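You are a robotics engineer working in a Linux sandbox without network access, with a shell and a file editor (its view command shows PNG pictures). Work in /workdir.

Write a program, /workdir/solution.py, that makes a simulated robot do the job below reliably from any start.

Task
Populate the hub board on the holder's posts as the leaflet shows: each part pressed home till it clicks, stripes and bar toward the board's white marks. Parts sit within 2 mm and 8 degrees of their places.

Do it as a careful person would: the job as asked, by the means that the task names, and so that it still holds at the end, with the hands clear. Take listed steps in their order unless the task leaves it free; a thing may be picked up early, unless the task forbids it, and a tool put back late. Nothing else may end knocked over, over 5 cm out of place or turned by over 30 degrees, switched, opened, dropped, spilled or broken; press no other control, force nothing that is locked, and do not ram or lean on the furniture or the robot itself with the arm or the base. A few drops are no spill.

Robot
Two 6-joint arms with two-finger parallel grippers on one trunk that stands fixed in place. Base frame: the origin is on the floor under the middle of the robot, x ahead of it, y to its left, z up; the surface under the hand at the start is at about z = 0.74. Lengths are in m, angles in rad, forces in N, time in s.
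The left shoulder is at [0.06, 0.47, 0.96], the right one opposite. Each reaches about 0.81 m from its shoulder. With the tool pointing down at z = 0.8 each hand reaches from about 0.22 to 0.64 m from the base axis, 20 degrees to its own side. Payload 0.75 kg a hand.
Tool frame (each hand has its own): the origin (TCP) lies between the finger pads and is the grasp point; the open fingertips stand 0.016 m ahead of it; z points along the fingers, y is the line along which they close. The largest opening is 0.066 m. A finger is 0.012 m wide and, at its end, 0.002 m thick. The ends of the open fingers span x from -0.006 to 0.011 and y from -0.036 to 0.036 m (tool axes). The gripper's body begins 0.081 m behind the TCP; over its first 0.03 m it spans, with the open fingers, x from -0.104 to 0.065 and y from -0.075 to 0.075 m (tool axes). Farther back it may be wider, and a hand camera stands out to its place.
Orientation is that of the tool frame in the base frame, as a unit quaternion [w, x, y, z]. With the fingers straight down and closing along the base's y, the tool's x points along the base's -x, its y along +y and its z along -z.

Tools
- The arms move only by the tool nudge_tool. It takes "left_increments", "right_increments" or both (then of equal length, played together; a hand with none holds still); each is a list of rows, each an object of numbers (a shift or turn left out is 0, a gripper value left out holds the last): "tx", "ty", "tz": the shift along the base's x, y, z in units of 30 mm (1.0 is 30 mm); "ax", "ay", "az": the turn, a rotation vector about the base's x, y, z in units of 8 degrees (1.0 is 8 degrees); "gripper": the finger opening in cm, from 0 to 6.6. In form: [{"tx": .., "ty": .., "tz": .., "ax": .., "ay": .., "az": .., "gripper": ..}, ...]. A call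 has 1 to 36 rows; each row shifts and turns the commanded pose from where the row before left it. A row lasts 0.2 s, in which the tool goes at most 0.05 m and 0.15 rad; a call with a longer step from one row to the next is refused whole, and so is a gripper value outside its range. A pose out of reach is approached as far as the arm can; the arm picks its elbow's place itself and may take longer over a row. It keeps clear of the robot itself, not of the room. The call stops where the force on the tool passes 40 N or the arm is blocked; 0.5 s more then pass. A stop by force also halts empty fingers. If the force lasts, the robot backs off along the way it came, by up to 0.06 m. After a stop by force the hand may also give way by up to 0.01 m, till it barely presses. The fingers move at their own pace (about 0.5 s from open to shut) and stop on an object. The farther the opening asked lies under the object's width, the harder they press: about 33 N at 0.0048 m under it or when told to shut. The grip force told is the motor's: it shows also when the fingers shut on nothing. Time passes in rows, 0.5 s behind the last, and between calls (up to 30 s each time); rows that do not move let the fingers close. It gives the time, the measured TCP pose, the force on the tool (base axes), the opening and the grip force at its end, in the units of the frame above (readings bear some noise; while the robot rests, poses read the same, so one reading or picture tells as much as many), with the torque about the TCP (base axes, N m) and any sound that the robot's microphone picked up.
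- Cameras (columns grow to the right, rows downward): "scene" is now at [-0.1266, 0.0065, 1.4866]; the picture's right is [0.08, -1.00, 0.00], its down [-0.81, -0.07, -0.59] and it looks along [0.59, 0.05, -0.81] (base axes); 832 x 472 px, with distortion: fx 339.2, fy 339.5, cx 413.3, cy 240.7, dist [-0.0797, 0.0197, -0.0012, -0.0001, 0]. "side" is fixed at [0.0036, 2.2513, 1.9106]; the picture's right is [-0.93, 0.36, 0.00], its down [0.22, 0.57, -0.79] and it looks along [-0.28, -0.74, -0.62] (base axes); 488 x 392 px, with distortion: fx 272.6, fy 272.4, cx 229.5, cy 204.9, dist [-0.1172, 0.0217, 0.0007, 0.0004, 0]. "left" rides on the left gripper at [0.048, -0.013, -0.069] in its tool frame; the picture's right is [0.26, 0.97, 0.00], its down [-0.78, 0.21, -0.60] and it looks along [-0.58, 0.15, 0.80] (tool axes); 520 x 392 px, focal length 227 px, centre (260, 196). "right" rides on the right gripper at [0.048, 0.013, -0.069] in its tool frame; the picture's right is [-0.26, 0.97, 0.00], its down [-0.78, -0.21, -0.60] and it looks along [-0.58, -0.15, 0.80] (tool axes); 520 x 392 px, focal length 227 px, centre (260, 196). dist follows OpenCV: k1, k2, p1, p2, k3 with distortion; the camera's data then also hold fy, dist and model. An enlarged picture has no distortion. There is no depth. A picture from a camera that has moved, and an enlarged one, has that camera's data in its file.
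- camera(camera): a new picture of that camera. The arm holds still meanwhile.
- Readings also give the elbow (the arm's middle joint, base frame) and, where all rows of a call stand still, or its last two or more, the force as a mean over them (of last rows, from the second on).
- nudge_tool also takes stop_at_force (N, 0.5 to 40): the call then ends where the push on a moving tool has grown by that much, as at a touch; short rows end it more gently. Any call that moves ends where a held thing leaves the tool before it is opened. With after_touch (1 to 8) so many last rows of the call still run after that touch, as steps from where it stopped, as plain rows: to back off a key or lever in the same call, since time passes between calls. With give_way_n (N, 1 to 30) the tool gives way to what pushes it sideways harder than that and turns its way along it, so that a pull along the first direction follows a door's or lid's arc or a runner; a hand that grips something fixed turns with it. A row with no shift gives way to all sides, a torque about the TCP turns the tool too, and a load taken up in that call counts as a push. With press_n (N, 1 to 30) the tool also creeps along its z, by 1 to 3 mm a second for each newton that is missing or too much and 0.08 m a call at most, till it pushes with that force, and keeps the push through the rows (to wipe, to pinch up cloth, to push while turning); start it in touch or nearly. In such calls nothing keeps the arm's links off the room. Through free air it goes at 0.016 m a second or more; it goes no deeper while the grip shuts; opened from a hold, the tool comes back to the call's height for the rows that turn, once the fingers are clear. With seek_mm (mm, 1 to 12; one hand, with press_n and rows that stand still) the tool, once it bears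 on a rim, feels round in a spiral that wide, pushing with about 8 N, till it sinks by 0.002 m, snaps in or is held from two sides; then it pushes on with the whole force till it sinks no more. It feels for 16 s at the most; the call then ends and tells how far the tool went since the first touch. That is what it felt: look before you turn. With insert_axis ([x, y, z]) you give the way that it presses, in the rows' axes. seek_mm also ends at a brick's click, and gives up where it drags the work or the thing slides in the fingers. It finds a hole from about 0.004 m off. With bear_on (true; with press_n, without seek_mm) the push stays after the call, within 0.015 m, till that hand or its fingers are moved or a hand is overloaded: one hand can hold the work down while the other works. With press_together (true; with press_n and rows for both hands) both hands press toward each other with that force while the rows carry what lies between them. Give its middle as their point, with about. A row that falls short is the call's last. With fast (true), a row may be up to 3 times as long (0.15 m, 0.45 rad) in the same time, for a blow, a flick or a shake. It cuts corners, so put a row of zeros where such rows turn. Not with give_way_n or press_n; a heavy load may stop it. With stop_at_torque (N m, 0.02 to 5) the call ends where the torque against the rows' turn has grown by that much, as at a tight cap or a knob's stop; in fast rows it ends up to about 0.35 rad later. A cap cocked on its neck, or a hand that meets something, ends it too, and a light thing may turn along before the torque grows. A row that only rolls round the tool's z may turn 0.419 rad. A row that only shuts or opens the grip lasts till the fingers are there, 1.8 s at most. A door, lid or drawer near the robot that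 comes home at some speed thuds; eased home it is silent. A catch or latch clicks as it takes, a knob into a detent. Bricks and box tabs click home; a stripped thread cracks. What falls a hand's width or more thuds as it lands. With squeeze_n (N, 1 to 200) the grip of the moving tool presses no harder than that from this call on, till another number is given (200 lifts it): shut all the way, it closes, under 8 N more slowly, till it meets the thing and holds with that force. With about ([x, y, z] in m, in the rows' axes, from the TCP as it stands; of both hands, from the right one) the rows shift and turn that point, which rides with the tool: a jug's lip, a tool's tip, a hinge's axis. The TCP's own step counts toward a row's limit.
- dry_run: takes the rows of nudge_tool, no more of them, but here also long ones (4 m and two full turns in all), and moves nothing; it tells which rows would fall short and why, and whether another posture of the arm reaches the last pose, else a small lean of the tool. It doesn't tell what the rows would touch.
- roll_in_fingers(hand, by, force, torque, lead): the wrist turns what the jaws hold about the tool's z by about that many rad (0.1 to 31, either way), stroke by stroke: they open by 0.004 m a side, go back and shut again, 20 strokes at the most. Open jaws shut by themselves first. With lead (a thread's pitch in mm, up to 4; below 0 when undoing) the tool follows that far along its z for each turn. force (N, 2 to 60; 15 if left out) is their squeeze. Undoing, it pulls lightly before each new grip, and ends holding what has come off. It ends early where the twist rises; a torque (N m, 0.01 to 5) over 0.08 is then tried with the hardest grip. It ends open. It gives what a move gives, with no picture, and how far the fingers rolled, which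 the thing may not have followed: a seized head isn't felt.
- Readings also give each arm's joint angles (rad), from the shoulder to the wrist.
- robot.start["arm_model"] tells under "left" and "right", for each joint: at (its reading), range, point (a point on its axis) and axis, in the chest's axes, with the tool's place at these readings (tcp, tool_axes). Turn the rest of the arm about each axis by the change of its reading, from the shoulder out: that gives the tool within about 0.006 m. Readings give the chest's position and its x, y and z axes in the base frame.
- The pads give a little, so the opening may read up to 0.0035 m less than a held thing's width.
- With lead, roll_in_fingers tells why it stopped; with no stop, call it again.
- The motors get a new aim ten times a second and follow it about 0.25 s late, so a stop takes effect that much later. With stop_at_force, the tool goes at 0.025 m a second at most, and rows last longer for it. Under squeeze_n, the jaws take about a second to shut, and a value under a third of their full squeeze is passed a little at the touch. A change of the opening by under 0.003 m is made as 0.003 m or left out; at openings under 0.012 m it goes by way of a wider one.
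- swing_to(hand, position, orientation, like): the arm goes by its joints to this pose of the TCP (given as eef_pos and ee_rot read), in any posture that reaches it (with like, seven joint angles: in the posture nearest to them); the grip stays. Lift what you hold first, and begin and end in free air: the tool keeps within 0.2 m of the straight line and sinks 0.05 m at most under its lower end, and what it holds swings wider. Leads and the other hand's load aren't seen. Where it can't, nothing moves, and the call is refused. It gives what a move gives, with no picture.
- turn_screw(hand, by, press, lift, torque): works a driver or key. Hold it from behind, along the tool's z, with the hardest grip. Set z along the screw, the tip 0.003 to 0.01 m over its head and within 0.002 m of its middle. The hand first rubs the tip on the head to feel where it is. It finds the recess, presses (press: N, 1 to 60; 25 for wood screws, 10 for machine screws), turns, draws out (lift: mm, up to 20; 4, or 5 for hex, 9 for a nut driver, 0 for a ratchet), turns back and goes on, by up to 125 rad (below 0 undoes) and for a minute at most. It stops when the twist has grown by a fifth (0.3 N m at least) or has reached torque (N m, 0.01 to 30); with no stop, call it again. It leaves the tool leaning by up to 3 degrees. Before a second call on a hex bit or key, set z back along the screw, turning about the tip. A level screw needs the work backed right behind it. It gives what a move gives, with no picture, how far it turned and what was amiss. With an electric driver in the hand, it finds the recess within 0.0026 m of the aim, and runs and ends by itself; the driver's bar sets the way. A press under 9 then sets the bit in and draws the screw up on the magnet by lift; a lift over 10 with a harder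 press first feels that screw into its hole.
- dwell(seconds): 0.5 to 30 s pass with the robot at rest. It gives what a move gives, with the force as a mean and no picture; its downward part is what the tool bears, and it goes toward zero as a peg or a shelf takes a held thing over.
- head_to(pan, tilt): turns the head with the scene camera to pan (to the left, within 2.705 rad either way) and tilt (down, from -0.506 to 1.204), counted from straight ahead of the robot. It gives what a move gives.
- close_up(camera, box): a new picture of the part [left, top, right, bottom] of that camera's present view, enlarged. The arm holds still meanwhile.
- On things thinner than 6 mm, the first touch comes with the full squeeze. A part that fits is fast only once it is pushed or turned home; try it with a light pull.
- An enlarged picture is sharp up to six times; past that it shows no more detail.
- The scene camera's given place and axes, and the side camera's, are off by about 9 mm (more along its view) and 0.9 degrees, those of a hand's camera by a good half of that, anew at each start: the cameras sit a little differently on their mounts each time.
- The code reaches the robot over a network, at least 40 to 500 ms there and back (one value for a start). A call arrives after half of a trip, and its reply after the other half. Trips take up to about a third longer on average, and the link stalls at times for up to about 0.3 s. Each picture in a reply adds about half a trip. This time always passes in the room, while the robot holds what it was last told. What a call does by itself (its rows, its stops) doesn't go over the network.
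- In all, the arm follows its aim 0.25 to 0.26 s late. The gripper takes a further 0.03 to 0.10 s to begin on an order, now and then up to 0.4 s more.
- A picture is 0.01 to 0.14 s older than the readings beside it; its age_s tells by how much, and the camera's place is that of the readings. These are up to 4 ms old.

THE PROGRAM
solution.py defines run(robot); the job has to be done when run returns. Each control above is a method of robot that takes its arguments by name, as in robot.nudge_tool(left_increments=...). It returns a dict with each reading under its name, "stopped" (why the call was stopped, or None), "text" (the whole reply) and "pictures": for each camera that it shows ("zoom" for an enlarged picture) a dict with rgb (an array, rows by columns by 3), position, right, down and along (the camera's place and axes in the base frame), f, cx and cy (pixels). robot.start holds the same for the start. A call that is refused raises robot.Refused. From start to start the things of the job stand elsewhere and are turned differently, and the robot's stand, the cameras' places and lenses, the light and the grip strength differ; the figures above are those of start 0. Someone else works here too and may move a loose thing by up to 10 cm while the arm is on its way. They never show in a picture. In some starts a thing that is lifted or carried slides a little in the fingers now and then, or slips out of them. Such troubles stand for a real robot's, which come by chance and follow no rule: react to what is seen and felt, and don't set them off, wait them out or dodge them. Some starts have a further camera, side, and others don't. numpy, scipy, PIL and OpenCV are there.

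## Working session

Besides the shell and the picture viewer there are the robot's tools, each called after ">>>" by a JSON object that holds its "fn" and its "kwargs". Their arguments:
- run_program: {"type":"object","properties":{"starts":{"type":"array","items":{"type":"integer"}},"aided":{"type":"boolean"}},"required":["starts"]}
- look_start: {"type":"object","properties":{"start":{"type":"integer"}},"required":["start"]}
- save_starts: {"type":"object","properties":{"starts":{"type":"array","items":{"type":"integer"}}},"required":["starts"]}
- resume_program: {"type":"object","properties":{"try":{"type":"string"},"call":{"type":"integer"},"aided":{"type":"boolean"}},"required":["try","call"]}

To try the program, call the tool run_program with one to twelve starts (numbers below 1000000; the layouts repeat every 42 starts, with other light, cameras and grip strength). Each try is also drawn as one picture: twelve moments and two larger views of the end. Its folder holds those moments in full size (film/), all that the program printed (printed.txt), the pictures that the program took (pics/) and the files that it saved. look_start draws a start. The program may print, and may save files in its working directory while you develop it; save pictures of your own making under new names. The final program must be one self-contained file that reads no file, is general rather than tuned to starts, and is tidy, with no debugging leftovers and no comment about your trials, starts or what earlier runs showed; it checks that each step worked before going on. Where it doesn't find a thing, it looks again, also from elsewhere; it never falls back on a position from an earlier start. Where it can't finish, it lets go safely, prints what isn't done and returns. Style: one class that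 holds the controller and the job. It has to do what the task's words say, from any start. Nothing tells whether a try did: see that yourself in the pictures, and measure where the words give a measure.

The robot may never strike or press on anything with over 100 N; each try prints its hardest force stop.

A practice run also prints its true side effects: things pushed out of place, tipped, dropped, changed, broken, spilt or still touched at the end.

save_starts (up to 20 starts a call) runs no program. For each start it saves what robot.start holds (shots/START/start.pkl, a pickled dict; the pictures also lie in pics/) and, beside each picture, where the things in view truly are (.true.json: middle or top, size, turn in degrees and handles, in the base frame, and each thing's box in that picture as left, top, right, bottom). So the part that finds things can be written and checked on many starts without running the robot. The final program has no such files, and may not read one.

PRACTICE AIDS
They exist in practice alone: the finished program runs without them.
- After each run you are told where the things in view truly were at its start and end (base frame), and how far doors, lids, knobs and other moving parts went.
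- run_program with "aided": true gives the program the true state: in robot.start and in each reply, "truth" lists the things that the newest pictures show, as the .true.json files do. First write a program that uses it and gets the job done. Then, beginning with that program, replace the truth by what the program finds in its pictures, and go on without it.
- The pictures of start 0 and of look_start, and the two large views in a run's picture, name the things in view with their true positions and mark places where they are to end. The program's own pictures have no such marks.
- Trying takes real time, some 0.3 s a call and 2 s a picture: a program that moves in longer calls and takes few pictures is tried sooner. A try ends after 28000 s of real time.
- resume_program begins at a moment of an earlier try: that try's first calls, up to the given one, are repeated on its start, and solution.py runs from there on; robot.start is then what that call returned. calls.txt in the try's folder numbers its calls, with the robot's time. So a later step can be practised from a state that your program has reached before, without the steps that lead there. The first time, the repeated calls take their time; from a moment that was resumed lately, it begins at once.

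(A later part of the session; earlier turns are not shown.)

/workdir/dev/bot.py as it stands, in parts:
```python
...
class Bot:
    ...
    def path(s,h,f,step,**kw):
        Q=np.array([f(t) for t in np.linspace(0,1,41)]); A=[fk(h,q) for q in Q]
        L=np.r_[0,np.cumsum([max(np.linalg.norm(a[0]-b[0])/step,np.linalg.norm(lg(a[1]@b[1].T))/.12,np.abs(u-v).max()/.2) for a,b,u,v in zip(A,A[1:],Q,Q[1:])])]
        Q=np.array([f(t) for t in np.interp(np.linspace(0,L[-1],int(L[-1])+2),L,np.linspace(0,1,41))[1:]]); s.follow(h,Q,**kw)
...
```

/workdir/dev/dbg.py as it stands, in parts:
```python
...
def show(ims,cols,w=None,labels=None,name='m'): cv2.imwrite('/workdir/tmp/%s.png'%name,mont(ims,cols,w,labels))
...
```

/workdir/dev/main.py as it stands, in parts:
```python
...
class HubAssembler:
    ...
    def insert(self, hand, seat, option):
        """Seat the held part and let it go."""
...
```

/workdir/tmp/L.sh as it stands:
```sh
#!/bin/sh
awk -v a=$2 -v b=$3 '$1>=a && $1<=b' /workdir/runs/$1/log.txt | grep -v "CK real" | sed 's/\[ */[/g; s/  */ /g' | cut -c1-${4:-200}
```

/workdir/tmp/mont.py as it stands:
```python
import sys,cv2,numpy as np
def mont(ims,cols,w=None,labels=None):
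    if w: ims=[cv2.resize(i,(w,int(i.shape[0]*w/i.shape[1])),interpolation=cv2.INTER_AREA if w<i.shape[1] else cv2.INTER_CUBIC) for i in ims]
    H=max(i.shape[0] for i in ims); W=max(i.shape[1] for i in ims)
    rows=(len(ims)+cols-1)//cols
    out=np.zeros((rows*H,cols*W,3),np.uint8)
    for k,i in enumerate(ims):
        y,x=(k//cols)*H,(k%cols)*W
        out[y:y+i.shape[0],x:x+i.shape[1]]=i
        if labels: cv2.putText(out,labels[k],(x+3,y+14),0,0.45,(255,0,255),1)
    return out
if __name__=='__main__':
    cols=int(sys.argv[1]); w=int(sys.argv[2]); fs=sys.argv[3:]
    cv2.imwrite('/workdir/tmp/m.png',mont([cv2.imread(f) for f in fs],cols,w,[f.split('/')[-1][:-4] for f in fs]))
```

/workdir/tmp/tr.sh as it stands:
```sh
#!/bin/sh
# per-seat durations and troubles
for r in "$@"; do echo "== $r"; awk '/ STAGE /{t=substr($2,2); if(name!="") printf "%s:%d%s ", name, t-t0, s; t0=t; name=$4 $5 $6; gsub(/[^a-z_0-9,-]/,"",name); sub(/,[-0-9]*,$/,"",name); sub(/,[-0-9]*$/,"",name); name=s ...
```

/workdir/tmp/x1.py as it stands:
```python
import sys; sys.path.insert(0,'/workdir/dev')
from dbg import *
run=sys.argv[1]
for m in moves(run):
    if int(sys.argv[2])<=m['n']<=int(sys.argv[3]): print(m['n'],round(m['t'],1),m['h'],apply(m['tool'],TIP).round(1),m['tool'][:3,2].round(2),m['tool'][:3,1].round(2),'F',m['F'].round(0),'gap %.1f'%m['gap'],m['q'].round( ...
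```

>>> {"fn": "run_program", "kwargs": {"starts": [52,53,75,84,55,60], "aided": true}}

```text
start 52: the program ran to its end; ended at 4041 s after 1531 calls; force stops 0; side effects: none; picture: runs/044_start52/film.png
truly, at the start (base frame, m): large hub board middle [0.566, 0.195, 0.769], turned -90.0 degrees; upright usb socket middle [0.493, 0.209, 0.753], turned 102.0 degrees; small capacitor middle [0.405, 0.026, 0.754], turned -174.0 degrees; square usb socket middle [0.313, 0.051, 0.745], turned 173.0 degrees; small capacitor middle [0.582, -0.065, 0.754], turned 159.0 degrees; large capacitor middle [0.669, 0.205, 0.746], turned -7.0 degrees; upright usb socket middle [0.321, 0.206, 0.743], turned 78.0 degrees; tall crystal middle [0.343, 0.151, 0.752], turned 116.0 degrees; small capacitor middle [0.608, -0.03, 0.754], turned 114.0 degrees; upright usb socket middle [0.317, -0.059, 0.743], turned -170.0 degrees; box fuse middle [0.481, -0.199, 0.742], turned -46.0 degrees; chip module middle [0.576, -0.132, 0.756], turned 134.0 degrees; box fuse middle [0.382, 0.001, 0.752], turned -139.0 degrees; choke coil middle [0.529, -0.133, 0.756], turned 148.0 degrees; upright usb socket middle [0.434, -0.233, 0.743], turned 153.0 degrees; hub kit board middle [0.491, 0.045, 0.752], turned -90.0 degrees
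truly, at the end (base frame, m): large hub board middle [0.518, 0.045, 0.772], turned -90.0 degrees; upright usb socket middle [0.476, 0.087, 0.774], turned -90.0 degrees; small capacitor middle [0.514, 0.031, 0.773], turned -90.0 degrees; square usb socket middle [0.559, 0.082, 0.775], turned -90.0 degrees; small capacitor middle [0.514, 0.059, 0.773], turned -90.0 degrees; large capacitor middle [0.535, 0.075, 0.777], turned -89.0 degrees; upright usb socket middle [0.476, 0.059, 0.774], turned -90.0 degrees; tall crystal middle [0.534, 0.045, 0.774], turned -90.0 degrees; upright usb socket middle [0.476, 0.003, 0.774], turned -89.0 degrees; chip module middle [0.558, 0.045, 0.778], turned -90.0 degrees; box fuse middle [0.495, 0.087, 0.772], turned -92.0 degrees; upright usb socket middle [0.476, 0.031, 0.774], turned -90.0 degrees; hub kit board middle [0.491, 0.045, 0.752], turned -90.0 degrees
filled 18

start 53: the program ran to its end; ended at 2110 s after 656 calls; force stops 0; side effects: hb crystal0 on the floor; picture: runs/044_start53/film.png
truly, at the start (base frame, m): large hub board middle [0.566, 0.195, 0.769], turned -90.0 degrees; upright usb socket middle [0.351, 0.233, 0.753], turned 93.0 degrees; box fuse middle [0.4, 0.014, 0.752], turned 34.0 degrees; square usb socket middle [0.64, 0.244, 0.755], turned -90.0 degrees; box fuse middle [0.329, 0.149, 0.742], turned 86.0 degrees; small capacitor middle [0.49, 0.242, 0.754], turned -30.0 degrees; large capacitor middle [0.422, 0.041, 0.756], turned -137.0 degrees; upright usb socket middle [0.427, 0.083, 0.753], turned 95.0 degrees; tall crystal middle [0.368, 0.093, 0.752], turned -156.0 degrees; small capacitor middle [0.351, 0.149, 0.754], turned -52.0 degrees; upright usb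 socket middle [0.559, -0.084, 0.753], turned -4.0 degrees; box fuse middle [0.33, -0.198, 0.742], turned 118.0 degrees; power jack middle [0.332, 0.178, 0.745], turned -73.0 degrees; chip module middle [0.595, -0.095, 0.756], turned -97.0 degrees; box fuse middle [0.335, 0.062, 0.742], turned -32.0 degrees; choke coil middle [0.562, -0.127, 0.756], turned -18.0 degrees
truly, at the end (base frame, m): large hub board middle [0.52, 0.045, 0.772], turned -90.0 degrees; upright usb socket middle [0.351, 0.233, 0.753], turned 93.0 degrees; small capacitor middle [0.666, 0.186, 0.744], turned 59.0 degrees; box fuse middle [0.4, 0.014, 0.752], turned 34.0 degrees; square usb socket middle [0.64, 0.244, 0.755], turned -90.0 degrees; box fuse middle [0.329, 0.149, 0.742], turned 86.0 degrees; small capacitor middle [0.49, 0.243, 0.754], turned 38.0 degrees; large capacitor middle [0.422, 0.041, 0.756], turned -53.0 degrees; upright usb socket middle [0.427, 0.083, 0.753], turned 95.0 degrees; tall crystal middle [0.183, -0.174, 0.002], turned 108.0 degrees; small capacitor middle [0.351, 0.149, 0.754], turned 7.0 degrees; upright usb socket middle [0.559, -0.084, 0.753], turned -4.0 degrees; box fuse middle [0.33, -0.198, 0.742], turned 118.0 degrees; power jack middle [0.332, 0.178, 0.745], turned -73.0 degrees; chip module middle [0.56, 0.046, 0.778], turned -90.0 degrees; small capacitor middle [0.503, -0.21, 0.744], turned 148.0 degrees
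Not done, as no crystal is within reach: crystal, fuse, fuse, fuse, fuse, small_cap, small_cap, small_cap, small_cap, coil, large_cap, jack, host, usb, usb, usb, usb.
filled 1

start 75: the program ran to its end; ended at 3967 s after 1493 calls; force stops 0; side effects: none; picture: runs/044_start75/film.png
truly, at the start (base frame, m): large hub board middle [0.566, 0.195, 0.769], turned -90.0 degrees; upright usb socket middle [0.352, 0.261, 0.753], turned -67.0 degrees; box fuse middle [0.423, 0.041, 0.752], turned 146.0 degrees; square usb socket middle [0.399, 0.001, 0.755], turned -85.0 degrees; box fuse middle [0.484, 0.182, 0.752], turned -23.0 degrees; small capacitor middle [0.372, -0.059, 0.754], turned -10.0 degrees; large capacitor middle [0.357, 0.004, 0.756], turned 47.0 degrees; upright usb socket middle [0.398, 0.121, 0.753], turned 160.0 degrees; tall crystal middle [0.618, 0.019, 0.752], turned 0.0 degrees; small capacitor middle [0.355, 0.174, 0.754], turned -47.0 degrees; upright usb socket middle [0.366, -0.115, 0.753], turned 133.0 degrees; box fuse middle [0.439, -0.213, 0.742], turned 140.0 degrees; power jack middle [0.667, 0.076, 0.745], turned -146.0 degrees; chip module middle [0.451, -0.105, 0.758], turned -90.0 degrees; small capacitor middle [0.514, -0.166, 0.754], turned -117.0 degrees; box fuse middle [0.325, 0.062, 0.744], turned -2.0 degrees
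truly, at the end (base frame, m): large hub board middle [0.52, 0.047, 0.772], turned -90.0 degrees; upright usb socket middle [0.478, 0.061, 0.774], turned -91.0 degrees; box fuse middle [0.497, 0.061, 0.772], turned -90.0 degrees; square usb socket middle [0.561, 0.084, 0.775], turned -90.0 degrees; box fuse middle [0.497, 0.089, 0.772], turned -89.0 degrees; small capacitor middle [0.516, 0.005, 0.773], turned -89.0 degrees; large capacitor middle [0.537, 0.077, 0.777], turned -90.0 degrees; upright usb socket middle [0.478, 0.005, 0.774], turned -90.0 degrees; tall crystal middle [0.536, 0.047, 0.774], turned 90.0 degrees; small capacitor middle [0.516, 0.061, 0.773], turned -92.0 degrees; upright usb socket middle [0.478, 0.033, 0.774], turned -90.0 degrees; power jack middle [0.561, 0.01, 0.774], turned -90.0 degrees; chip module middle [0.56, 0.047, 0.778], turned -90.0 degrees; box fuse middle [0.497, 0.005, 0.772], turned -86.0 degrees; choke coil middle [0.537, 0.017, 0.774], turned -93.0 degrees; upright usb socket middle [0.478, 0.089, 0.774], turned -90.0 degrees
filled 18

start 84: the program ran to its end; ended at 3090 s after 1438 calls; force stops 1, the hardest at 40 N; side effects: none; picture: runs/044_start84/film.png
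truly, at the start (base frame, m): large hub board middle [0.516, 0.145, 0.769], turned -90.0 degrees; upright usb socket middle [0.322, 0.211, 0.753], turned -118.0 degrees; small capacitor middle [0.329, -0.122, 0.754], turned 101.0 degrees; square usb socket middle [0.297, 0.115, 0.755], turned -147.0 degrees; box fuse middle [0.344, 0.031, 0.752], turned -138.0 degrees; large capacitor middle [0.326, -0.052, 0.756], turned 38.0 degrees; upright usb socket middle [0.32, -0.006, 0.753], turned 173.0 degrees; tall crystal middle [0.322, -0.084, 0.752], turned -12.0 degrees; small capacitor middle [0.308, 0.068, 0.754], turned 59.0 degrees; upright usb socket middle [0.477, -0.134, 0.753], turned -34.0 degrees; power jack middle [0.358, 0.077, 0.755], turned 143.0 degrees; chip module middle [0.259, -0.167, 0.746], turned 103.0 degrees; choke coil middle [0.549, -0.161, 0.756], turned 37.0 degrees; upright usb socket middle [0.286, -0.234, 0.747], turned -9.0 degrees; hub kit board middle [0.441, -0.005, 0.752], turned -90.0 degrees; board holder middle [0.471, -0.005, 0.761], turned -90.0 degrees
truly, at the end (base frame, m): large hub board middle [0.467, -0.007, 0.772], turned -91.0 degrees; upright usb socket middle [0.425, -0.049, 0.774], turned -92.0 degrees; small capacitor middle [0.463, 0.007, 0.773], turned -90.0 degrees; box fuse middle [0.444, -0.049, 0.772], turned -90.0 degrees; square usb socket middle [0.509, 0.029, 0.775], turned -91.0 degrees; box fuse middle [0.444, 0.007, 0.772], turned -90.0 degrees; small capacitor middle [0.463, -0.049, 0.773], turned -91.0 degrees; large capacitor middle [0.484, 0.023, 0.778], turned -90.0 degrees; upright usb socket middle [0.425, -0.021, 0.774], turned -90.0 degrees; tall crystal middle [0.483, -0.008, 0.774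], turned -93.0 degrees; small capacitor middle [0.463, -0.021, 0.773], turned -90.0 degrees; upright usb socket middle [0.426, 0.035, 0.774], turned -91.0 degrees; power jack middle [0.508, -0.045, 0.774], turned -91.0 degrees; chip module middle [0.507, -0.008, 0.778], turned -91.0 degrees; choke coil middle [0.484, -0.038, 0.774], turned -88.0 degrees; upright usb socket middle [0.425, 0.007, 0.774], turned -91.0 degrees
filled 18

start 55: the program ran to its end; ended at 3467 s after 1561 calls; force stops 0; side effects: none; picture: runs/044_start55/film.png
truly, at the start (base frame, m): large hub board middle [0.516, 0.045, 0.769], turned -90.0 degrees; upright usb socket middle [0.359, -0.123, 0.753], turned -105.0 degrees; small capacitor middle [0.299, -0.031, 0.754], turned 38.0 degrees; box fuse middle [0.328, -0.075, 0.752], turned -74.0 degrees; square usb socket middle [0.303, 0.061, 0.757], turned -22.0 degrees; box fuse middle [0.313, -0.207, 0.752], turned 4.0 degrees; small capacitor middle [0.373, -0.086, 0.754], turned 86.0 degrees; large capacitor middle [0.315, -0.132, 0.756], turned 92.0 degrees; upright usb socket middle [0.358, 0.143, 0.743], turned 162.0 degrees; tall crystal middle [0.573, -0.045, 0.752], turned 66.0 degrees; small capacitor middle [0.282, -0.16, 0.744], turned 178.0 degrees; upright usb socket middle [0.536, -0.243, 0.753], turned -155.0 degrees; power jack middle [0.352, -0.159, 0.755], turned 15.0 degrees; chip module middle [0.518, -0.287, 0.756], turned -17.0 degrees; small capacitor middle [0.319, -0.38, 0.744], turned -153.0 degrees; box fuse middle [0.258, -0.089, 0.742], turned -116.0 degrees
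truly, at the end (base frame, m): large hub board middle [0.471, -0.103, 0.772], turned -90.0 degrees; upright usb socket middle [0.429, -0.144, 0.774], turned -90.0 degrees; small capacitor middle [0.468, -0.089, 0.773], turned -89.0 degrees; box fuse middle [0.448, -0.117, 0.772], turned -90.0 degrees; square usb socket middle [0.513, -0.066, 0.775], turned -88.0 degrees; small capacitor middle [0.468, -0.061, 0.773], turned -90.0 degrees; large capacitor middle [0.489, -0.073, 0.777], turned -89.0 degrees; upright usb socket middle [0.43, -0.06, 0.774], turned -90.0 degrees; small capacitor middle [0.467, -0.145, 0.773], turned -90.0 degrees; upright usb socket middle [0.43, -0.088, 0.774], turned -90.0 degrees; box fuse middle [0.449, -0.061, 0.772], turned -91.0 degrees; power jack middle [0.512, -0.14, 0.774], turned -90.0 degrees; chip module middle [0.511, -0.103, 0.778], turned -90.0 degrees; box fuse middle [0.448, -0.145, 0.772], turned 91.0 degrees; choke coil middle [0.488, -0.133, 0.774], turned -91.0 degrees; upright usb socket middle [0.429, -0.116, 0.774], turned -90.0 degrees
filled 18

start 60: the program ran to its end; ended at 3189 s after 1427 calls; force stops 0; side effects: none; picture: runs/044_start60/film.png
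truly, at the start (base frame, m): large hub board middle [0.566, 0.195, 0.769], turned -90.0 degrees; upright usb socket middle [0.431, 0.051, 0.753], turned 35.0 degrees; small capacitor middle [0.347, -0.009, 0.754], turned 106.0 degrees; box fuse middle [0.33, 0.04, 0.746], turned -112.0 degrees; square usb socket middle [0.353, -0.046, 0.755], turned -146.0 degrees; large capacitor middle [0.404, 0.011, 0.756], turned 18.0 degrees; upright usb socket middle [0.654, 0.222, 0.743], turned 38.0 degrees; tall crystal middle [0.327, 0.108, 0.742], turned -137.0 degrees; small capacitor middle [0.363, 0.09, 0.754], turned 85.0 degrees; upright usb socket middle [0.408, -0.105, 0.763], turned -90.0 degrees; box fuse middle [0.435, -0.205, 0.742], turned -94.0 degrees; power jack middle [0.42, 0.104, 0.755], turned 103.0 degrees; chip module middle [0.525, -0.112, 0.756], turned 161.0 degrees; small capacitor middle [0.381, -0.197, 0.744], turned -57.0 degrees; choke coil middle [0.589, -0.103, 0.756], turned -18.0 degrees; upright usb socket middle [0.474, -0.205, 0.743], turned -5.0 degrees
truly, at the end (base frame, m): large hub board middle [0.52, 0.046, 0.772], turned -90.0 degrees; upright usb socket middle [0.478, 0.06, 0.774], turned -89.0 degrees; square usb socket middle [0.561, 0.084, 0.775], turned -90.0 degrees; box fuse middle [0.497, 0.088, 0.772], turned -87.0 degrees; large capacitor middle [0.537, 0.077, 0.777], turned -90.0 degrees; upright usb socket middle [0.478, 0.088, 0.774], turned -89.0 degrees; small capacitor middle [0.516, 0.06, 0.773], turned -89.0 degrees; upright usb socket middle [0.478, 0.004, 0.774], turned -90.0 degrees; power jack middle [0.561, 0.01, 0.774], turned -89.0 degrees; chip module middle [0.56, 0.047, 0.778], turned -90.0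 degrees; upright usb socket middle [0.478, 0.032, 0.774], turned -90.0 degrees; hub kit board middle [0.491, 0.045, 0.752], turned -90.0 degrees
filled 18
```

```bash
cd /workdir; sh tmp/tr.sh 044_start52 044_start53 044_start75 044_start84 044_start55 044_start60; grep -h "TROUBLE\|TOP PRESS\|Traceback" runs/044_*/log.txt | cut -d' ' -f3- | sort | uniq -c | sort -rn; grep -n "STAGE" runs/044_start53/log.txt | head
```

```text
== 044_start52
calib:1253pp chip,0,:159p cryst0,:134h fuse,42,:154h!h fuse,14,:132h!h fuse,-14,:121h fuse,-42,:148h small42,:93 small14,:215ph small-14,:258!ph small-42,:188ph coil,30,:166h large-30,:153p jack,37,:188ph host,-37,:135h usb,442,:113h usb,114,:141h usb,--14,:135h usb,--42,:154h
== 044_start53
calib:532 chip,0,:150p cryst0,:1373p!!!!!!!!!!!!!!!!!!!!!!!!!!!!!!!!!!!
== 044_start75
calib:708p chip,0,:171p cryst0,:120h fuse,42,:279h!hp fuse,14,:162h fuse,-14,:280ph!hp fuse,-42,:194ph small42,:108h small14,:204ph small-14,:201ph small-42,:236ph coil,30,:194p large-30,:127h jack,37,:168p host,-37,:142h usb,442,:134h usb,114,:191h usb,--14,:123h usb,--42,:225p
== 044_start84
calib:453 chip,0,:366ph!h!p cryst0,:101h fuse,-14,:254!h fuse,14,:114h fuse,-42,:142h fuse,42,:173ph small-14,:89h small14,:106h small-42,:99h small42,:132p large-30,:74 coil,30,:133h host,-37,:163h jack,37,:128p usb,--14,:107h usb,114,:115h usb,--42,:143h usb,442,:198ph
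== 044_start55
calib:624 chip,0,:73 cryst0,:245ph fuse,-42,:111h fuse,-14,:117h fuse,14,:331ph!h fuse,42,:198ph small-42,:74 small-14,:105h small14,:204pph small42,:206ph!h large-30,:114h coil,30,:135p host,-37,:318h!ph jack,37,:81 usb,--42,:119h usb,--14,:114h usb,114,:114h usb,442,:184ph
== 044_start60
calib:599 chip,0,:290p!p cryst0,:204ph fuse,42,:103h fuse,14,:177h!h!h fuse,-14,:98h fuse,-42,:178ph small42,:56 small14,:97h small-14,:148ph small-42,:186ph coil,30,:151h large-30,:98h jack,37,:184ph!h host,-37,:130h!h usb,442,:79 usb,114,:113h usb,--14,:107h usb,--42,:191ph
     33 TROUBLE no crystal is within reach
      4 TROUBLE the left fingers missed
      4 TROUBLE a fuse cannot be handed over as it is held
      3 TROUBLE the right fingers missed
      3 TOP PRESS
      1 TROUBLE the left arm fell short: stopped in row 21 (left hand): the held thing left the tool; the commanded pose is now the measured one
      1 TROUBLE the hold of a host does not suit its seat
      1 TROUBLE a small_cap is not where it was
      1 TROUBLE a jack cannot be handed over as it is held
      1 TROUBLE a chip is not where it was
      1 TROUBLE a chip does not go into its holes
      1 TROUBLE a chip cannot be handed over as it is held
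1:0 t0 STAGE calibrate
57:203 t532 STAGE ('chip', 0, 40) {}
97:281 t682 STAGE ('crystal', 0, 16) {}
```

```bash
cd /workdir && sh tmp/L.sh 044_start53 281 370 230; cat tmp/w1.py tmp/v2.py
```

```text
281 t682 inserted True 1
281 t682 STAGE ('crystal', 0, 16) {}
281 t682 SURVEY ()
284 t692 surveyed 17 -> 17 {}
284 t692 PICK left crystal [363. 91. 753.] cost 11.9 own 1.9 tilt 3 hz -0.00 w 10.3 9.0 bite [20.31 0.5 ]
286 t698 last fit 0.78
288 t701 settle l 1.3 0.1,0.1,0.2
289 t703 settle l 0.9 0.3,0.3,0.3
290 t705 closed gap 9.8 for 10.3 err [-0.96 0.9 -0.54] [-0. -0.01 0. ]
292 t707 hold l crystal True views 1 share 0.69 len 75 d [-0.34 0.09 1.13] rot [0.04 0.02 0.01] mid [3.54 0.1 16.76] gap 9.8 bite [0.45 1.11]
292 t707 PUT left
293 t721 TEXT heard: thud
293 t721 TEXT stopped in row 21 (left hand): the held thing left the tool; the commanded pose is now the measured one
293 t721 TROUBLE the left arm fell short: stopped in row 21 (left hand): the held thing left the tool; the commanded pose is now the measured one
296 t727 SURVEY ()
298 t733 COMB 1 [359. 3. 785.] {'crystal'}
300 t739 surveyed 16 -> 16 {'crystal': 1}
300 t739 SURVEY (0.07,)
306 t752 examine [456. 475. 744.] None crystal:-14/0.01 usb:-20/0.00 host:-21/0.00
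310 t760 examine [367. 150. 762.] None large_cap:30/0.35 jack:19/0.29 usb:2/0.27
316 t779 examine [451. 101. 773.] None jack:4/0.29 crystal:3/0.29 crystal:2/0.29
320 t802 examine [334. 79. 744.] None crystal:10/0.38 usb:1/0.27 host:-4/0.21
326 t823 examine [692. -200. 744.] None large_cap:41/0.33 large_cap:18/0.27 jack:9/0.22
329 t845 examine [689. -284. 744.] None usb:4/0.30 jack:4/0.31 large_cap:0/0.27
335 t863 examine [487. -149. 762.] None large_cap:21/0.29 large_cap:17/0.25 jack:10/0.25
339 t885 examine [445. -67. 762.] None large_cap:8/0.16 jack:-1/0.11 crystal:-5/0.19
343 t894 examine [401. -114. 762.] None large_cap:11/0.18 jack:1/0.11 crystal:-9/0.14
346 t900 examine [334. 9. 744.] None usb:7/0.31 crystal:6/0.33 large_cap:-2/0.30
350 t910 examine [369. 239. 762.] None large_cap:26/0.30 jack:15/0.29 usb:3/0.32
354 t920 examine [369. 194. 762.] None large_cap:21/0.26 jack:17/0.28 usb:5/0.33
360 t936 examine [350. 248. 754.] None host:16/0.44 usb:13/0.37 host:7/0.32
364 t954 examine [456. 475. 744.] None crystal:-14/0.00 usb:-22/0.00 host:-24/0.00
368 t965 examine [411. 197. 762.] None crystal:-12/0.05 usb:-17/0.04 host:-18/0.05
import sys; sys.path.insert(0,'/workdir/dev')
from dbg import *
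run,a,b=sys.argv[1],int(sys.argv[2]),int(sys.argv[3]); last={}
for p in pics(run,a,b):
    for t in (p.truth['things'] if isinstance(p.truth,dict) else p.truth or []):
        if any(k in t['name'] for k in sys.argv[4:]):
            k=(tuple(int(round(1e3*x)) for x in t['centre']),t.get('yaw'),t.get('tilt')); o=last.get(t['name'])
            if o is None or norm(np.subtract(k[0],o[0]))>2.5 or abs(k[1]-o[1])>1.5 or k[2]!=o[2]: print(p.n,t['name'][:5],*k,end=' | '); last[t['name']]=k
print()
import sys; sys.path.insert(0,'/workdir/dev')
from dbg import *
run=sys.argv[1]; ims=[]; lab=[]
for n in sys.argv[2:]:
    p=pic(run,int(n)); v=view_of(p,p.point,13); ims.append(cv2.resize(v.image[...,::-1],None,fx=1.4,fy=1.4,interpolation=cv2.INTER_CUBIC)); lab.append(n+p.hand)
show(ims,3,None,lab)
```

```bash
cd /workdir && python3 tmp/x1.py 044_start53 286 295; python3 tmp/w1.py 044_start53 240 300 crystal; python3 tmp/v2.py 044_start53 286 292; ls runs/044_start53/f02[89]*; grep -h -A9 "PICK.*crystal" runs/04[1-4]_*/log.txt | grep "PICK.*crystal\|closed gap\|hold . crystal" | sed 's/\[ */[/g; s/  */ /g' | cut -c1-170 | head -70
```

```text
287 699.4 left [360.5  92.  768.9] [ 0.04 -0.04 -1.  ] [0.91 0.41 0.02] F [-3.  3.  3.] gap 18.8 [ 0.93  0.65  1.56 -0.06  0.82 -0.18]
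288 701.2 left [362.6  92.1 763.7] [ 0.04 -0.04 -1.  ] [0.91 0.41 0.02] F [ 2. -2.  4.] gap 18.8 [ 0.93  0.66  1.56 -0.06  0.8  -0.18]
289 703.0 left [363.   92.4 751.8] [ 0.04 -0.04 -1.  ] [0.91 0.4  0.02] F [ 1. -2.  3.] gap 18.8 [ 0.93  0.69  1.56 -0.07  0.78 -0.19]
290 705.1 left [364.   91.6 752.1] [ 0.05 -0.05 -1.  ] [0.91 0.4  0.02] F [ 4. -5.  1.] gap 9.8 [ 0.93  0.68  1.56 -0.07  0.77 -0.19]
291 707.3 left [363.4  92.  789.7] [ 0.04 -0.05 -1.  ] [0.92 0.4  0.02] F [ 0. -1. -6.] gap 9.8 [ 0.93  0.61  1.55 -0.07  0.86 -0.19]
293 721.2 left [358.2   3.9 785.9] [-0.01 -0.06 -1.  ] [ 0.53 -0.85  0.04] F [-4.  7.  1.] gap 0.0 [ 1.02  0.84  1.12 -0.01  1.08 -1.56]
294 723.2 left [359.2   2.6 785.4] [-0.01 -0.07 -1.  ] [ 0.53 -0.85  0.05] F [ 5. -7. -0.] gap 0.0 [ 1.02  0.84  1.12 -0.01  1.07 -1.56]
295 725.2 left [359.8   1.4 785.5] [-0.   -0.07 -1.  ] [ 0.53 -0.85  0.06] F [ 5. -8. -1.] gap 6.0 [ 1.02  0.84  1.12 -0.01  1.06 -1.56]
245 tall  (368, 93, 752) -156.0 92 | 292 tall  (368, 94, 790) -156.0 88 | 298 tall  (183, -174, 2) 108.0 92 | 
runs/044_start53/f0286_close.jpg
runs/044_start53/f0292_hold.jpg
289 t716 PICK right crystal [322. -85. 752.] cost 8.1 own 2.7 tilt 0 hz -0.00 w 10.3 9.0 bite [11.03 0.5 ]
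302 t751 closed gap 10.4 for 10.3 err [-0.68 -0.98 0.38] [0. 0. -0.]
304 t754 hold r crystal True views 1 share 0.70 len 78 d [0.89 0.1 0.09] rot [0.01 -0.03 0.04] mid [8.99 0.1 14.69] gap 10.7 bite [11.24 0.19]
311 t768 hold r crystal True views 2 share 0.72 len 129 d [0.17 0.02 -0.26] rot [-0. 0.06 -0. ] mid [9.17 0.12 14.43] gap 10.7 bite [11.29 0.15]
335 t846 PICK left crystal [338. 150. 752.] cost 11.9 own 1.9 tilt 0 hz -0.00 w 10.3 9.0 bite [20.31 0.5 ]
342 t860 closed gap 10.4 for 10.3 err [-0.7 -1.89 -0.17] [0.01 -0. 0.01]
344 t862 hold l crystal True views 1 share 0.77 len 78 d [-0.44 0.11 0.33] rot [0.02 -0.06 0.03] mid [3.2 0.12 15.49] gap 10.4 bite [13.57 0.67]
351 t880 hold l crystal True views 2 share 0.67 len 136 d [0.08 0. -0.06] rot [0.02 0.07 -0. ] mid [3.27 0.13 15.43] gap 10.4 bite [14.67 0.65]
372 t943 PICK left crystal [355. 106. 753.] cost 13.3 own 2.6 tilt 4 hz -0.00 w 10.3 9.0 bite [11.03 0.5 ]
383 t972 closed gap 10.4 for 10.3 err [-0.51 0.01 0.16] [-0.01 0. -0. ]
385 t974 hold l crystal True views 1 share 0.71 len 78 d [0.05 0.17 -0.23] rot [0.05 0. 0.04] mid [7.99 0.17 14.76] gap 10.4 bite [11.95 0.36]
392 t990 hold l crystal True views 2 share 0.64 len 131 d [-0.05 -0.02 0.03] rot [0.02 0.02 -0.01] mid [7.94 0.14 14.79] gap 10.4 bite [11.68 0.39]
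261 t570 PICK left crystal [361. 95. 752.] cost 11.9 own 1.9 tilt 0 hz -0.00 w 10.3 9.0 bite [20.47 0.5 ]
270 t590 closed gap 10.3 for 10.3 err [0.64 -0.19 -0.48] [0. 0.01 -0. ]
272 t592 hold l crystal True views 1 share 0.60 len 73 d [1.29 -0.54 -0.55] rot [0.06 -0.05 -0.02] mid [2.08 -0.55 14.86] gap 10.3 bite [22.12 0.45]
285 t641 PICK right crystal [366. -11. 752.] cost 8.2 own 2.9 tilt 0 hz -0.00 w 10.3 9.0 bite [11.03 0.5 ]
295 t667 closed gap 10.3 for 10.3 err [0.34 -0.82 0.56] [0. -0. 0.]
297 t669 hold r crystal True views 1 share 0.69 len 77 d [-1.5 -0.15 -0.31] rot [0.01 -0.04 -0.01] mid [5.58 -0.15 14.11] gap 10.3 bite [25.39 0.08]
304 t683 hold r crystal True views 2 share 0.69 len 115 d [0.17 0.06 -0.24] rot [-0. 0.08 0. ] mid [5.75 -0.09 13.87] gap 10.3 bite [25.91 0.05]
278 t746 PICK right crystal [563. 4. 752.] cost 20.9 own 10.9 tilt 30 hz -0.50 w 10.3 9.0 bite [4.5 0.67]
288 t773 closed gap 9.5 for 10.3 err [-0.36 0.32 0.07] [-0.01 -0. 0. ]
290 t775 hold r crystal True views 1 share 0.78 len 72 d [-0.38 0.09 -0.68] rot [-0.01 0.01 -0.02] mid [4.05 0.08 17.06] gap 9.5 bite [11.64 0.45]
299 t812 PICK right crystal [380. -58. 760.] cost 7.3 own 2.7 tilt 0 hz -0.00 w 10.3 9.0 bite [11.03 0.5 ]
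309 t840 closed gap 10.4 for 10.3 err [0.41 0.74 0.68] [-0. -0. -0.]
311 t842 hold r crystal True views 1 share 0.59 len 85 d [-0.12 -0.08 0.07] rot [-0.07 -0.05 -0.05] mid [6.89 -0.08 14.33] gap 10.4 bite [19.54 0.12]
318 t858 hold r crystal True views 2 share 0.72 len 131 d [0.23 -0.1 -0.69] rot [0.04 0.05 -0.01] mid [7.12 -0.18 13.64] gap 10.4 bite [21.5 0.02]
150 t357 PICK right crystal [614. 5. 752.] cost 15.9 own 15.9 rough tilt 52 hz -0.08 w 19.0 6.0 bite [9.66 0.06]
161 t390 closed gap 16.5 for 19.0 err [-2.29 0.31 -0.94] [-0. 0. -0.]
369 t992 PICK right crystal [382. -50. 752.] cost 18.3 own 8.3 rough tilt 0 hz 0.00 w 18.0 6.0 bite [14.55 0.05]
379 t1018 closed gap 16.8 for 18.0 err [0.56 0.3 -0.17] [0. 0. 0.01]
390 t1050 PICK right crystal [411. -108. 760.] cost 10.1 own 2.7 tilt 0 hz -0.00 w 10.3 9.0 bite [11.03 0.5 ]
402 t1080 closed gap 10.3 for 10.3 err [-0.4 1.87 -1.5 ] [0. 0. -0.]
404 t1083 hold r crystal True views 1 share 0.66 len 84 d [-0.12 -0.47 2.69] rot [-0.01 -0.28 -0.09] mid [7.71 -0.47 19.23] gap 10.3 bite [0. 0.]
412 t1103 hold r crystal True views 2 share 0.50 len 145 d [2.47 0.14 -4.25] rot [0.15 0.31 0.05] mid [10.18 -0.32 14.98] gap 10.3 bite [5.97 0.42]
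280 t662 PICK left crystal [492. 232. 752.] cost 12.6 own 2.6 tilt 0 hz -0.00 w 10.3 6.0 bite [17.14 0.5 ]
287 t679 closed gap 9.6 for 10.3 err [0.4 1.81 0.67] [-0. -0.01 -0. ]
289 t681 hold l crystal True views 1 share 0.76 len 75 d [0.04 -0.22 -0.01] rot [0.01 -0.02 0.01] mid [8.4 -0.22 14.33] gap 9.6 bite [28.25 0.17]
299 t714 PICK right crystal [364. 14. 752.] cost 9.2 own 4.5 tilt 0 hz -0.00 w 10.3 9.0 bite [7.8 0.49]
308 t739 closed gap 10.4 for 10.3 err [1.23 0.31 0.47] [-0. 0. -0.]
310 t741 hold r crystal True views 1 share 0.66 len 78 d [0.43 -0.02 -0.02] rot [-0.02 -0.04 0.02] mid [8.13 -0.02 14.54] gap 10.4 bite [14.31 0.17]
317 t758 hold r crystal True views 2 share 0.74 len 128 d [-0.04 0.06 -0.03] rot [0.01 0.05 0.01] mid [8.09 0.04 14.51] gap 10.4 bite [14.01 0.2 ]
337 t799 PICK left crystal [441. 31. 752.] cost 25.7 own 11.2 rough tilt 5 hz 0.02 w 18.0 6.0 bite [12.02 0.05]
350 t838 closed gap 12.5 for 18.0 err [-0.25 -0.87 -1.65] [-0. 0. -0.01]
360 t877 PICK right crystal [355. 19. 753.] cost 8.1 own 3.3 tilt 6 hz 0.17 w 10.3 9.0 bite [8.23 0.6 ]
370 t900 closed gap 10.4 for 10.3 err [-1.18 -0.71 0.7 ] [0. -0.01 0. ]
372 t903 hold r crystal True views 1 share 0.61 len 84 d [0.51 0.22 0.08] rot [0.01 0.01 0.09] mid [9.14 0.22 15.04] gap 10.4 bite [9.44 0.27]
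379 t917 hold r crystal True views 2 share 0.73 len 133 d [0.01 0.01 0.05] rot [0.01 0. -0.01] mid [9.15 0.23 15.09] gap 10.4 bite [9.07 0.29]
256 t643 PICK right crystal [604. -65. 752.] cost 23.4 own 13.4 rough tilt 39 hz -0.22 w 19.0 6.0 bite [12.01 0.21]
266 t672 closed gap 14.2 for 19.0 err [1.54 -0. -0.4 ] [0. -0. 0.]
292 t784 PICK right crystal [607. -59. 752.] cost 25.7 own 12.7 rough tilt 40 hz 0.07 w 19.0 6.0 bite [8.75 0.07]
300 t804 closed gap 12.5 for 19.0 err [1.17 -0.65 0.11] [0. 0. -0.]
311 t840 PICK right crystal [409. -90. 760.] cost 8.5 own 3.5 tilt 4 hz -0.00 w 10.3 9.0 bite [7.8 0.49]
325 t876 closed gap 10.1 for 10.3 err [0.05 -1.22 0.54] [0.01 0. -0. ]
327 t878 hold r crystal True views 1 share 0.67 len 77 d [0.52 0.09 0.04] rot [0.09 -0.03 0.03] mid [9.39 0.09 14.57] gap 10.1 bite [9.94 0.2 ]
334 t896 hold r crystal True views 2 share 0.72 len 128 d [0.2 0.01 -0.36] rot [0.05 0.08 0.01] mid [9.58 0.1 14.21] gap 10.1 bite [9.74 0.2 ]
141 t338 PICK right crystal [601. -37. 742.] cost 19.6 own 19.6 rough tilt 39 hz 0.36 w 19.0 6.0 bite [12.79 0.27]
152 t373 closed gap 17.7 for 19.0 err [-0.84 -1.62 -0.35] [-0. -0. -0.]
266 t621 PICK right crystal [417. -89. 755.] cost 42.1 own 29.1 rough tilt 21 hz -0.26 w 18.0 6.0 bite [4.24 0.33]
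279 t654 closed gap 25.1 for 18.0 err [-10.56 1.85 -32.4 ] [-0.01 0.01 -0. ]
697 t2214 PICK right crystal [483. -105. 767.] cost 41.8 own 22.8 rough tilt 0 hz 0.00 w 11.0 6.0 bite [7.61 0.82]
715 t2301 PICK right crystal [484. -104. 768.] cost 38.5 own 19.5 rough tilt 1 hz 0.01 w 11.0 6.0 bite [15.71 0.63]
268 t691 PICK left crystal [298. 309. 752.] cost 12.2 own 2.2 tilt 0 hz -0.00 w 10.3 9.0 bite [17.89 0.51]
277 t714 closed gap 10.6 for 10.3 err [-0.5 0.39 -0.28] [-0. -0. -0.]
279 t716 hold l crystal True views 1 share 0.65 len 76 d [1.35 0.04 0.92] rot [-0.01 0.59 -0.03] mid [4.62 0.05 16.23] gap 10.3 bite [9.04 0.38]
291 t764 PICK right crystal [376. -65. 760.] cost 7.3 own 2.7 tilt 0 hz -0.00 w 10.3 9.0 bite [11.03 0.5 ]
302 t793 closed gap 10.6 for 10.3 err [-0.09 -1.45 -0.19] [0. 0.01 0. ]
304 t795 hold r crystal True views 1 share 0.62 len 77 d [1.43 0.3 -0.53] rot [-0.02 0.08 0.09] mid [8.96 0.3 14.65] gap 10.6 bite [10.17 0.3 ]
311 t813 hold r crystal True views 2 share 0.71 len 130 d [-0.15 -0.04 0.04] rot [0. -0.02 -0.02] mid [8.81 0.26 14.69] gap 10.6 bite [10.67 0.29]
146 t394 PICK right crystal [603. -33. 742.] cost 21.2 own 21.2 rough tilt 38 hz 0.31 w 19.0 6.0 bite [10.67 0.28]
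158 t451 closed gap 0.0 for 19.0 err [-2.26 -2.73 -0.51] [0. -0. 0.]
```

View /workdir/tmp/m.png

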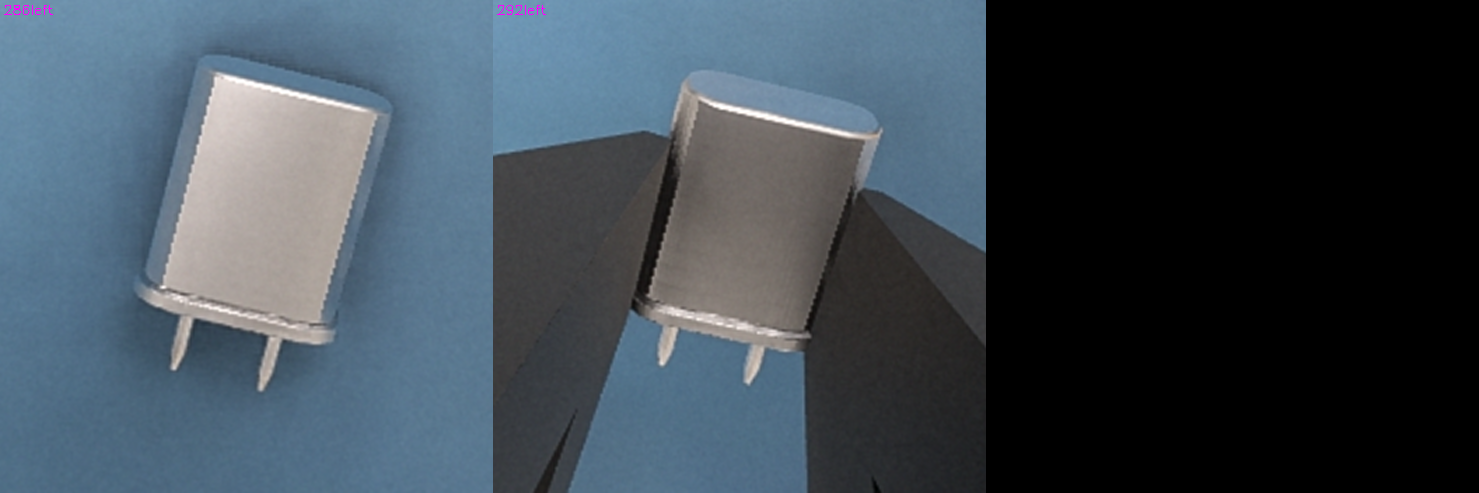

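```bash
cd /workdir && for r in 52 75 84 55 60; do echo "== $r"; grep -B7 "TROUBLE the .* fingers missed" runs/044_start$r/log.txt | grep -v "CK real\|survey\|SURVEY" | sed 's/\[ */[/g; s/  */ /g' | cut -c1-190; done
```

```text
== 52
== 75
353 t1041 hold l fuse True views 1 share 0.59 len 45 d [-1.04 0.28 -0.81] rot [-0.02 0.05 -0.03] mid [-2.07 0.27 14.45] gap 3.2 bite [9.19 2. ]
353 t1041 HANDOVER from left cost 3.7 offer 2.8 at [377. 13. 802.] w 4.0
360 t1059 hold l fuse True views 2 share 0.61 len 95 d [0.27 -0.15 0.11] rot [0.05 -0.05 0.03] mid [-1.8 0.12 14.55] gap 3.2 bite [10.48 2.11]
360 t1059 last fit 0.61
362 t1065 settle r 1.3 0.2,-0.2,-0.8
363 t1066 settle r 0.9 -0.4,-0.1,0.3
366 t1073 closed gap 12.0 for 4.0 err [-0.45 0.32 -32.27] [-0. -0. -0.]
366 t1073 TROUBLE the right fingers missed
== 84
417 t930 PICK right fuse [444. -239. 744.] cost 5.2 own 3.1 tilt 50 hz -0.77 w 4.0 9.0 bite [17.82 1.98]
419 t942 last fit 0.68
422 t947 settle r 1.3 0.9,-0.8,-1.6 -0.6,0.5,0.5
425 t954 settle r 0.9 -0.6,0.7,0.0 1.1,-0.7,0.7 -0.8,0.5,0.3
426 t955 TEXT stopped in row 2 (right hand): the force on the tool passed its limit at 40 N (the readings are from after the stop); the commanded pose is now the measured one
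429 t960 closed gap 13.9 for 4.0 err [-25.23 0.89 -23.37] [-0.01 0. 0.01]
429 t960 TROUBLE the right fingers missed
== 55
929 t2181 hold l small_cap True views 1 share 0.68 len 74 d [-0.23 0.04 -0.52] rot [-0.17 0.03 -0.01] mid [6.34 0.05 12.83] gap 6.6 bite [19.61 0. ]
929 t2181 HANDOVER from left cost 5.3 offer 4.8 at [332. 12. 799.] w 7.8
936 t2196 hold l small_cap True views 2 share 0.69 len 127 d [0.03 0.03 -0.21] rot [-0.04 -0.01 0.01] mid [6.37 0.07 12.63] gap 6.6 bite [19.66 0. ]
936 t2196 last fit 0.69
939 t2201 settle r 1.3 -0.2,0.2,-1.1 0.5,0.1,0.3
943 t2210 settle r 0.9 -0.8,-1.2,-1.7 -0.9,0.6,0.1 1.6,0.4,0.7 0.2,0.1,0.2
946 t2214 closed gap 16.2 for 7.8 err [1.38 1.83 -33.03] [-0. 0.01 0. ]
946 t2214 TROUBLE the right fingers missed
== 60
480 t1226 hold r fuse True views 1 share 0.75 len 49 d [1.96 0.45 -2. ] rot [0.05 0.22 0.03] mid [8.15 0.45 12.35] gap 7.3 bite [11.53 0.21]
480 t1226 HANDOVER from right cost 4.3 offer 3.9 at [430. -58. 799.] w 8.4
487 t1241 hold r fuse True views 2 share 0.60 len 105 d [-1.64 -0.61 2.79] rot [-0.08 -0.09 0.01] mid [6.52 -0.16 15.14] gap 7.3 bite [7.88 0.96]
487 t1241 last fit 0.60
489 t1245 settle l 1.3 0.7,0.8,-0.3
491 t1249 settle l 0.9 0.7,0.7,-0.2 0.8,-0.3,-0.3
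494 t1254 closed gap 16.2 for 8.4 err [-1.15 1.41 -31.65] [0. 0. -0.01]
494 t1254 TROUBLE the left fingers missed
--
498 t1260 hold r fuse True views 1 share 0.68 len 49 d [0.27 0.16 -0.62] rot [0.04 0.02 -0.01] mid [6.79 -0. 14.52] gap 7.3 bite [10.45 0.7 ]
498 t1260 HANDOVER from right cost 5.3 offer 5.1 at [428. -60. 799.] w 8.4
505 t1270 hold r fuse True views 2 share 0.60 len 105 d [0.06 -0.03 0.81] rot [-0.04 0.07 0. ] mid [6.84 -0.04 15.33] gap 7.3 bite [6.58 1.08]
505 t1270 last fit 0.60
508 t1276 settle l 1.3 -1.0,0.3,0.8 -0.2,0.3,-0.2
510 t1280 settle l 0.9 -0.7,0.4,0.6 -0.6,-0.3,-0.0
513 t1285 closed gap 16.5 for 8.4 err [-0.5 0.96 -32.57] [-0.01 0.01 0. ]
513 t1285 TROUBLE the left fingers missed
--
1134 t2597 hold r host True views 1 share 0.73 len 100 d [-0.74 -0.08 0.56] rot [-0.02 -0.01 -0. ] mid [-1.6 -0.08 14.3 ] gap 11.1 bite [38.92 2.55]
1134 t2597 HANDOVER from right cost 1.8 offer 1.2 at [389. -55. 806.] w 12.0
1141 t2611 hold r host True views 2 share 0.70 len 200 d [3.12 -0.04 1.91] rot [-0. 0.04 -0.01] mid [1.51 -0.12 16.22] gap 11.1 bite [40.62 3.22]
1141 t2611 last fit 0.70
1144 t2616 settle l 1.3 -1.1,0.6,-0.4 0.7,-0.8,0.2
1147 t2622 settle l 0.9 -1.2,0.4,0.5 1.3,-0.6,0.1 -0.6,-0.4,0.2
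1150 t2627 closed gap 20.2 for 12.0 err [-1.32 -0.38 -32.76] [0.01 0. 0.01]
1150 t2627 TROUBLE the left fingers missed
```

```bash
cd /workdir && for a in "75 363 365" "55 943 945" "60 491 493" "60 510 512" "60 1147 1149" "84 425 428"; do set -- $a; echo $a; python3 tmp/x1.py 044_start$1 $2 $3 | cut -c1-110; done; cat > tmp/v3.py <<'E'
import sys; sys.path.insert(0,'/workdir/dev')
from dbg import *
ims=[];labs=[]
for a in sys.argv[1:]:
    r,n=a.split(':'); f=glob.glob(f'/workdir/runs/{r}/f{int(n):04d}_hold.jpg')+glob.glob(f'/workdir/runs/{r}/f{int(n):04d}_*.jpg'); im=cv2.imread(f[0]); ims.append(im[im.shape[0]//2:]); labs.append(a[9:])
show(ims,2,None,labs)
E
python3 tmp/v3.py 044_start75:360 044_start55:936 044_start60:487 044_start60:505 044_start60:1141 044_start84:419
```

```text
75 363 365
363 1066.5 right [375.5  -1.1 802.8] [ 0.04  0.94 -0.34] [-1.    0.05  0.03] F [-5. -6.  4.] gap 11.3 [ 0.7   
364 1068.3 right [375.8  -0.8 802.3] [ 0.04  0.94 -0.34] [-1.    0.05  0.03] F [ 2.  1. -3.] gap 7.0 [ 0.7   0
365 1070.0 right [375.3  -1.  801.9] [ 0.04  0.94 -0.35] [-1.    0.05  0.03] F [-1.  0. -3.] gap 12.0 [ 0.7   
55 943 945
943 2209.6 right [339.7   0.9 804.3] [-0.61  0.64 -0.46] [ 0.76  0.31 -0.58] F [ 1. -0.  4.] gap 14.5 [0.67 0.
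944 2210.9 right [340.    1.  804.6] [-0.61  0.64 -0.46] [ 0.76  0.31 -0.58] F [-4. -3.  0.] gap 10.2 [0.67 0.
945 2212.3 right [340.5   1.4 804.4] [-0.61  0.65 -0.46] [ 0.76  0.3  -0.58] F [ 5.  3. -2.] gap 16.2 [0.67 0.
60 491 493
491 1248.6 left [428.  -38.9 797.5] [-0.19 -0.87 -0.46] [ 0.89  0.04 -0.46] F [-10.   9.   4.] gap 15.3 [ 0.64
492 1250.0 left [428.4 -39.5 797.8] [-0.19 -0.87 -0.46] [ 0.88  0.05 -0.46] F [ 6. -2. -3.] gap 11.2 [ 0.64  0
493 1251.4 left [428.2 -39.3 797.6] [-0.19 -0.87 -0.46] [ 0.88  0.05 -0.47] F [-1.  0. -2.] gap 16.2 [ 0.64  0
60 510 512
510 1279.8 left [426.  -43.7 801. ] [ 0.1  -0.81 -0.58] [0.99 0.05 0.11] F [-7.  9.  5.] gap 15.3 [ 0.76  0.79
511 1281.2 left [426.7 -44.1 801. ] [ 0.11 -0.8  -0.58] [0.99 0.05 0.11] F [ 3. -2. -2.] gap 11.5 [ 0.76  0.79
512 1282.5 left [426.1 -43.3 800.4] [ 0.11 -0.8  -0.59] [0.99 0.05 0.11] F [-1.  2. -1.] gap 16.5 [ 0.76  0.79
60 1147 1149
1147 2622.0 left [389.9 -40.6 803.8] [-0.06 -0.89 -0.45] [ 0.98  0.02 -0.17] F [-7.  6.  4.] gap 18.8 [ 0.72  
1148 2623.4 left [390.4 -40.5 803.8] [-0.06 -0.89 -0.45] [ 0.98  0.02 -0.18] F [-2.  2. -1.] gap 15.3 [ 0.72  
1149 2624.8 left [390.2 -40.6 804.1] [-0.06 -0.89 -0.45] [ 0.98  0.02 -0.18] F [-2.  2. -0.] gap 20.2 [ 0.72  
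84 425 428
425 954.1 right [ 442.5 -241.7  745.1] [ 0.08  0.76 -0.64] [-0.99  0.11  0.  ] F [-7. -2.  5.] gap 12.9 [ 0.2 
426 955.0 right [ 446.  -242.7  746.8] [ 0.09  0.76 -0.64] [-0.99  0.11 -0.01] F [ 2.  1. -0.] gap 0.0 [ 0.19 
427 956.4 right [ 445.9 -242.8  746.8] [ 0.09  0.76 -0.64] [-0.99  0.11 -0.01] F [2. 1. 1.] gap 0.0 [ 0.19  0.
428 957.9 right [ 444.4 -243.3  746.2] [ 0.09  0.76 -0.64] [-0.99  0.11 -0.  ] F [-3. -0.  2.] gap 13.9 [ 0.19
```

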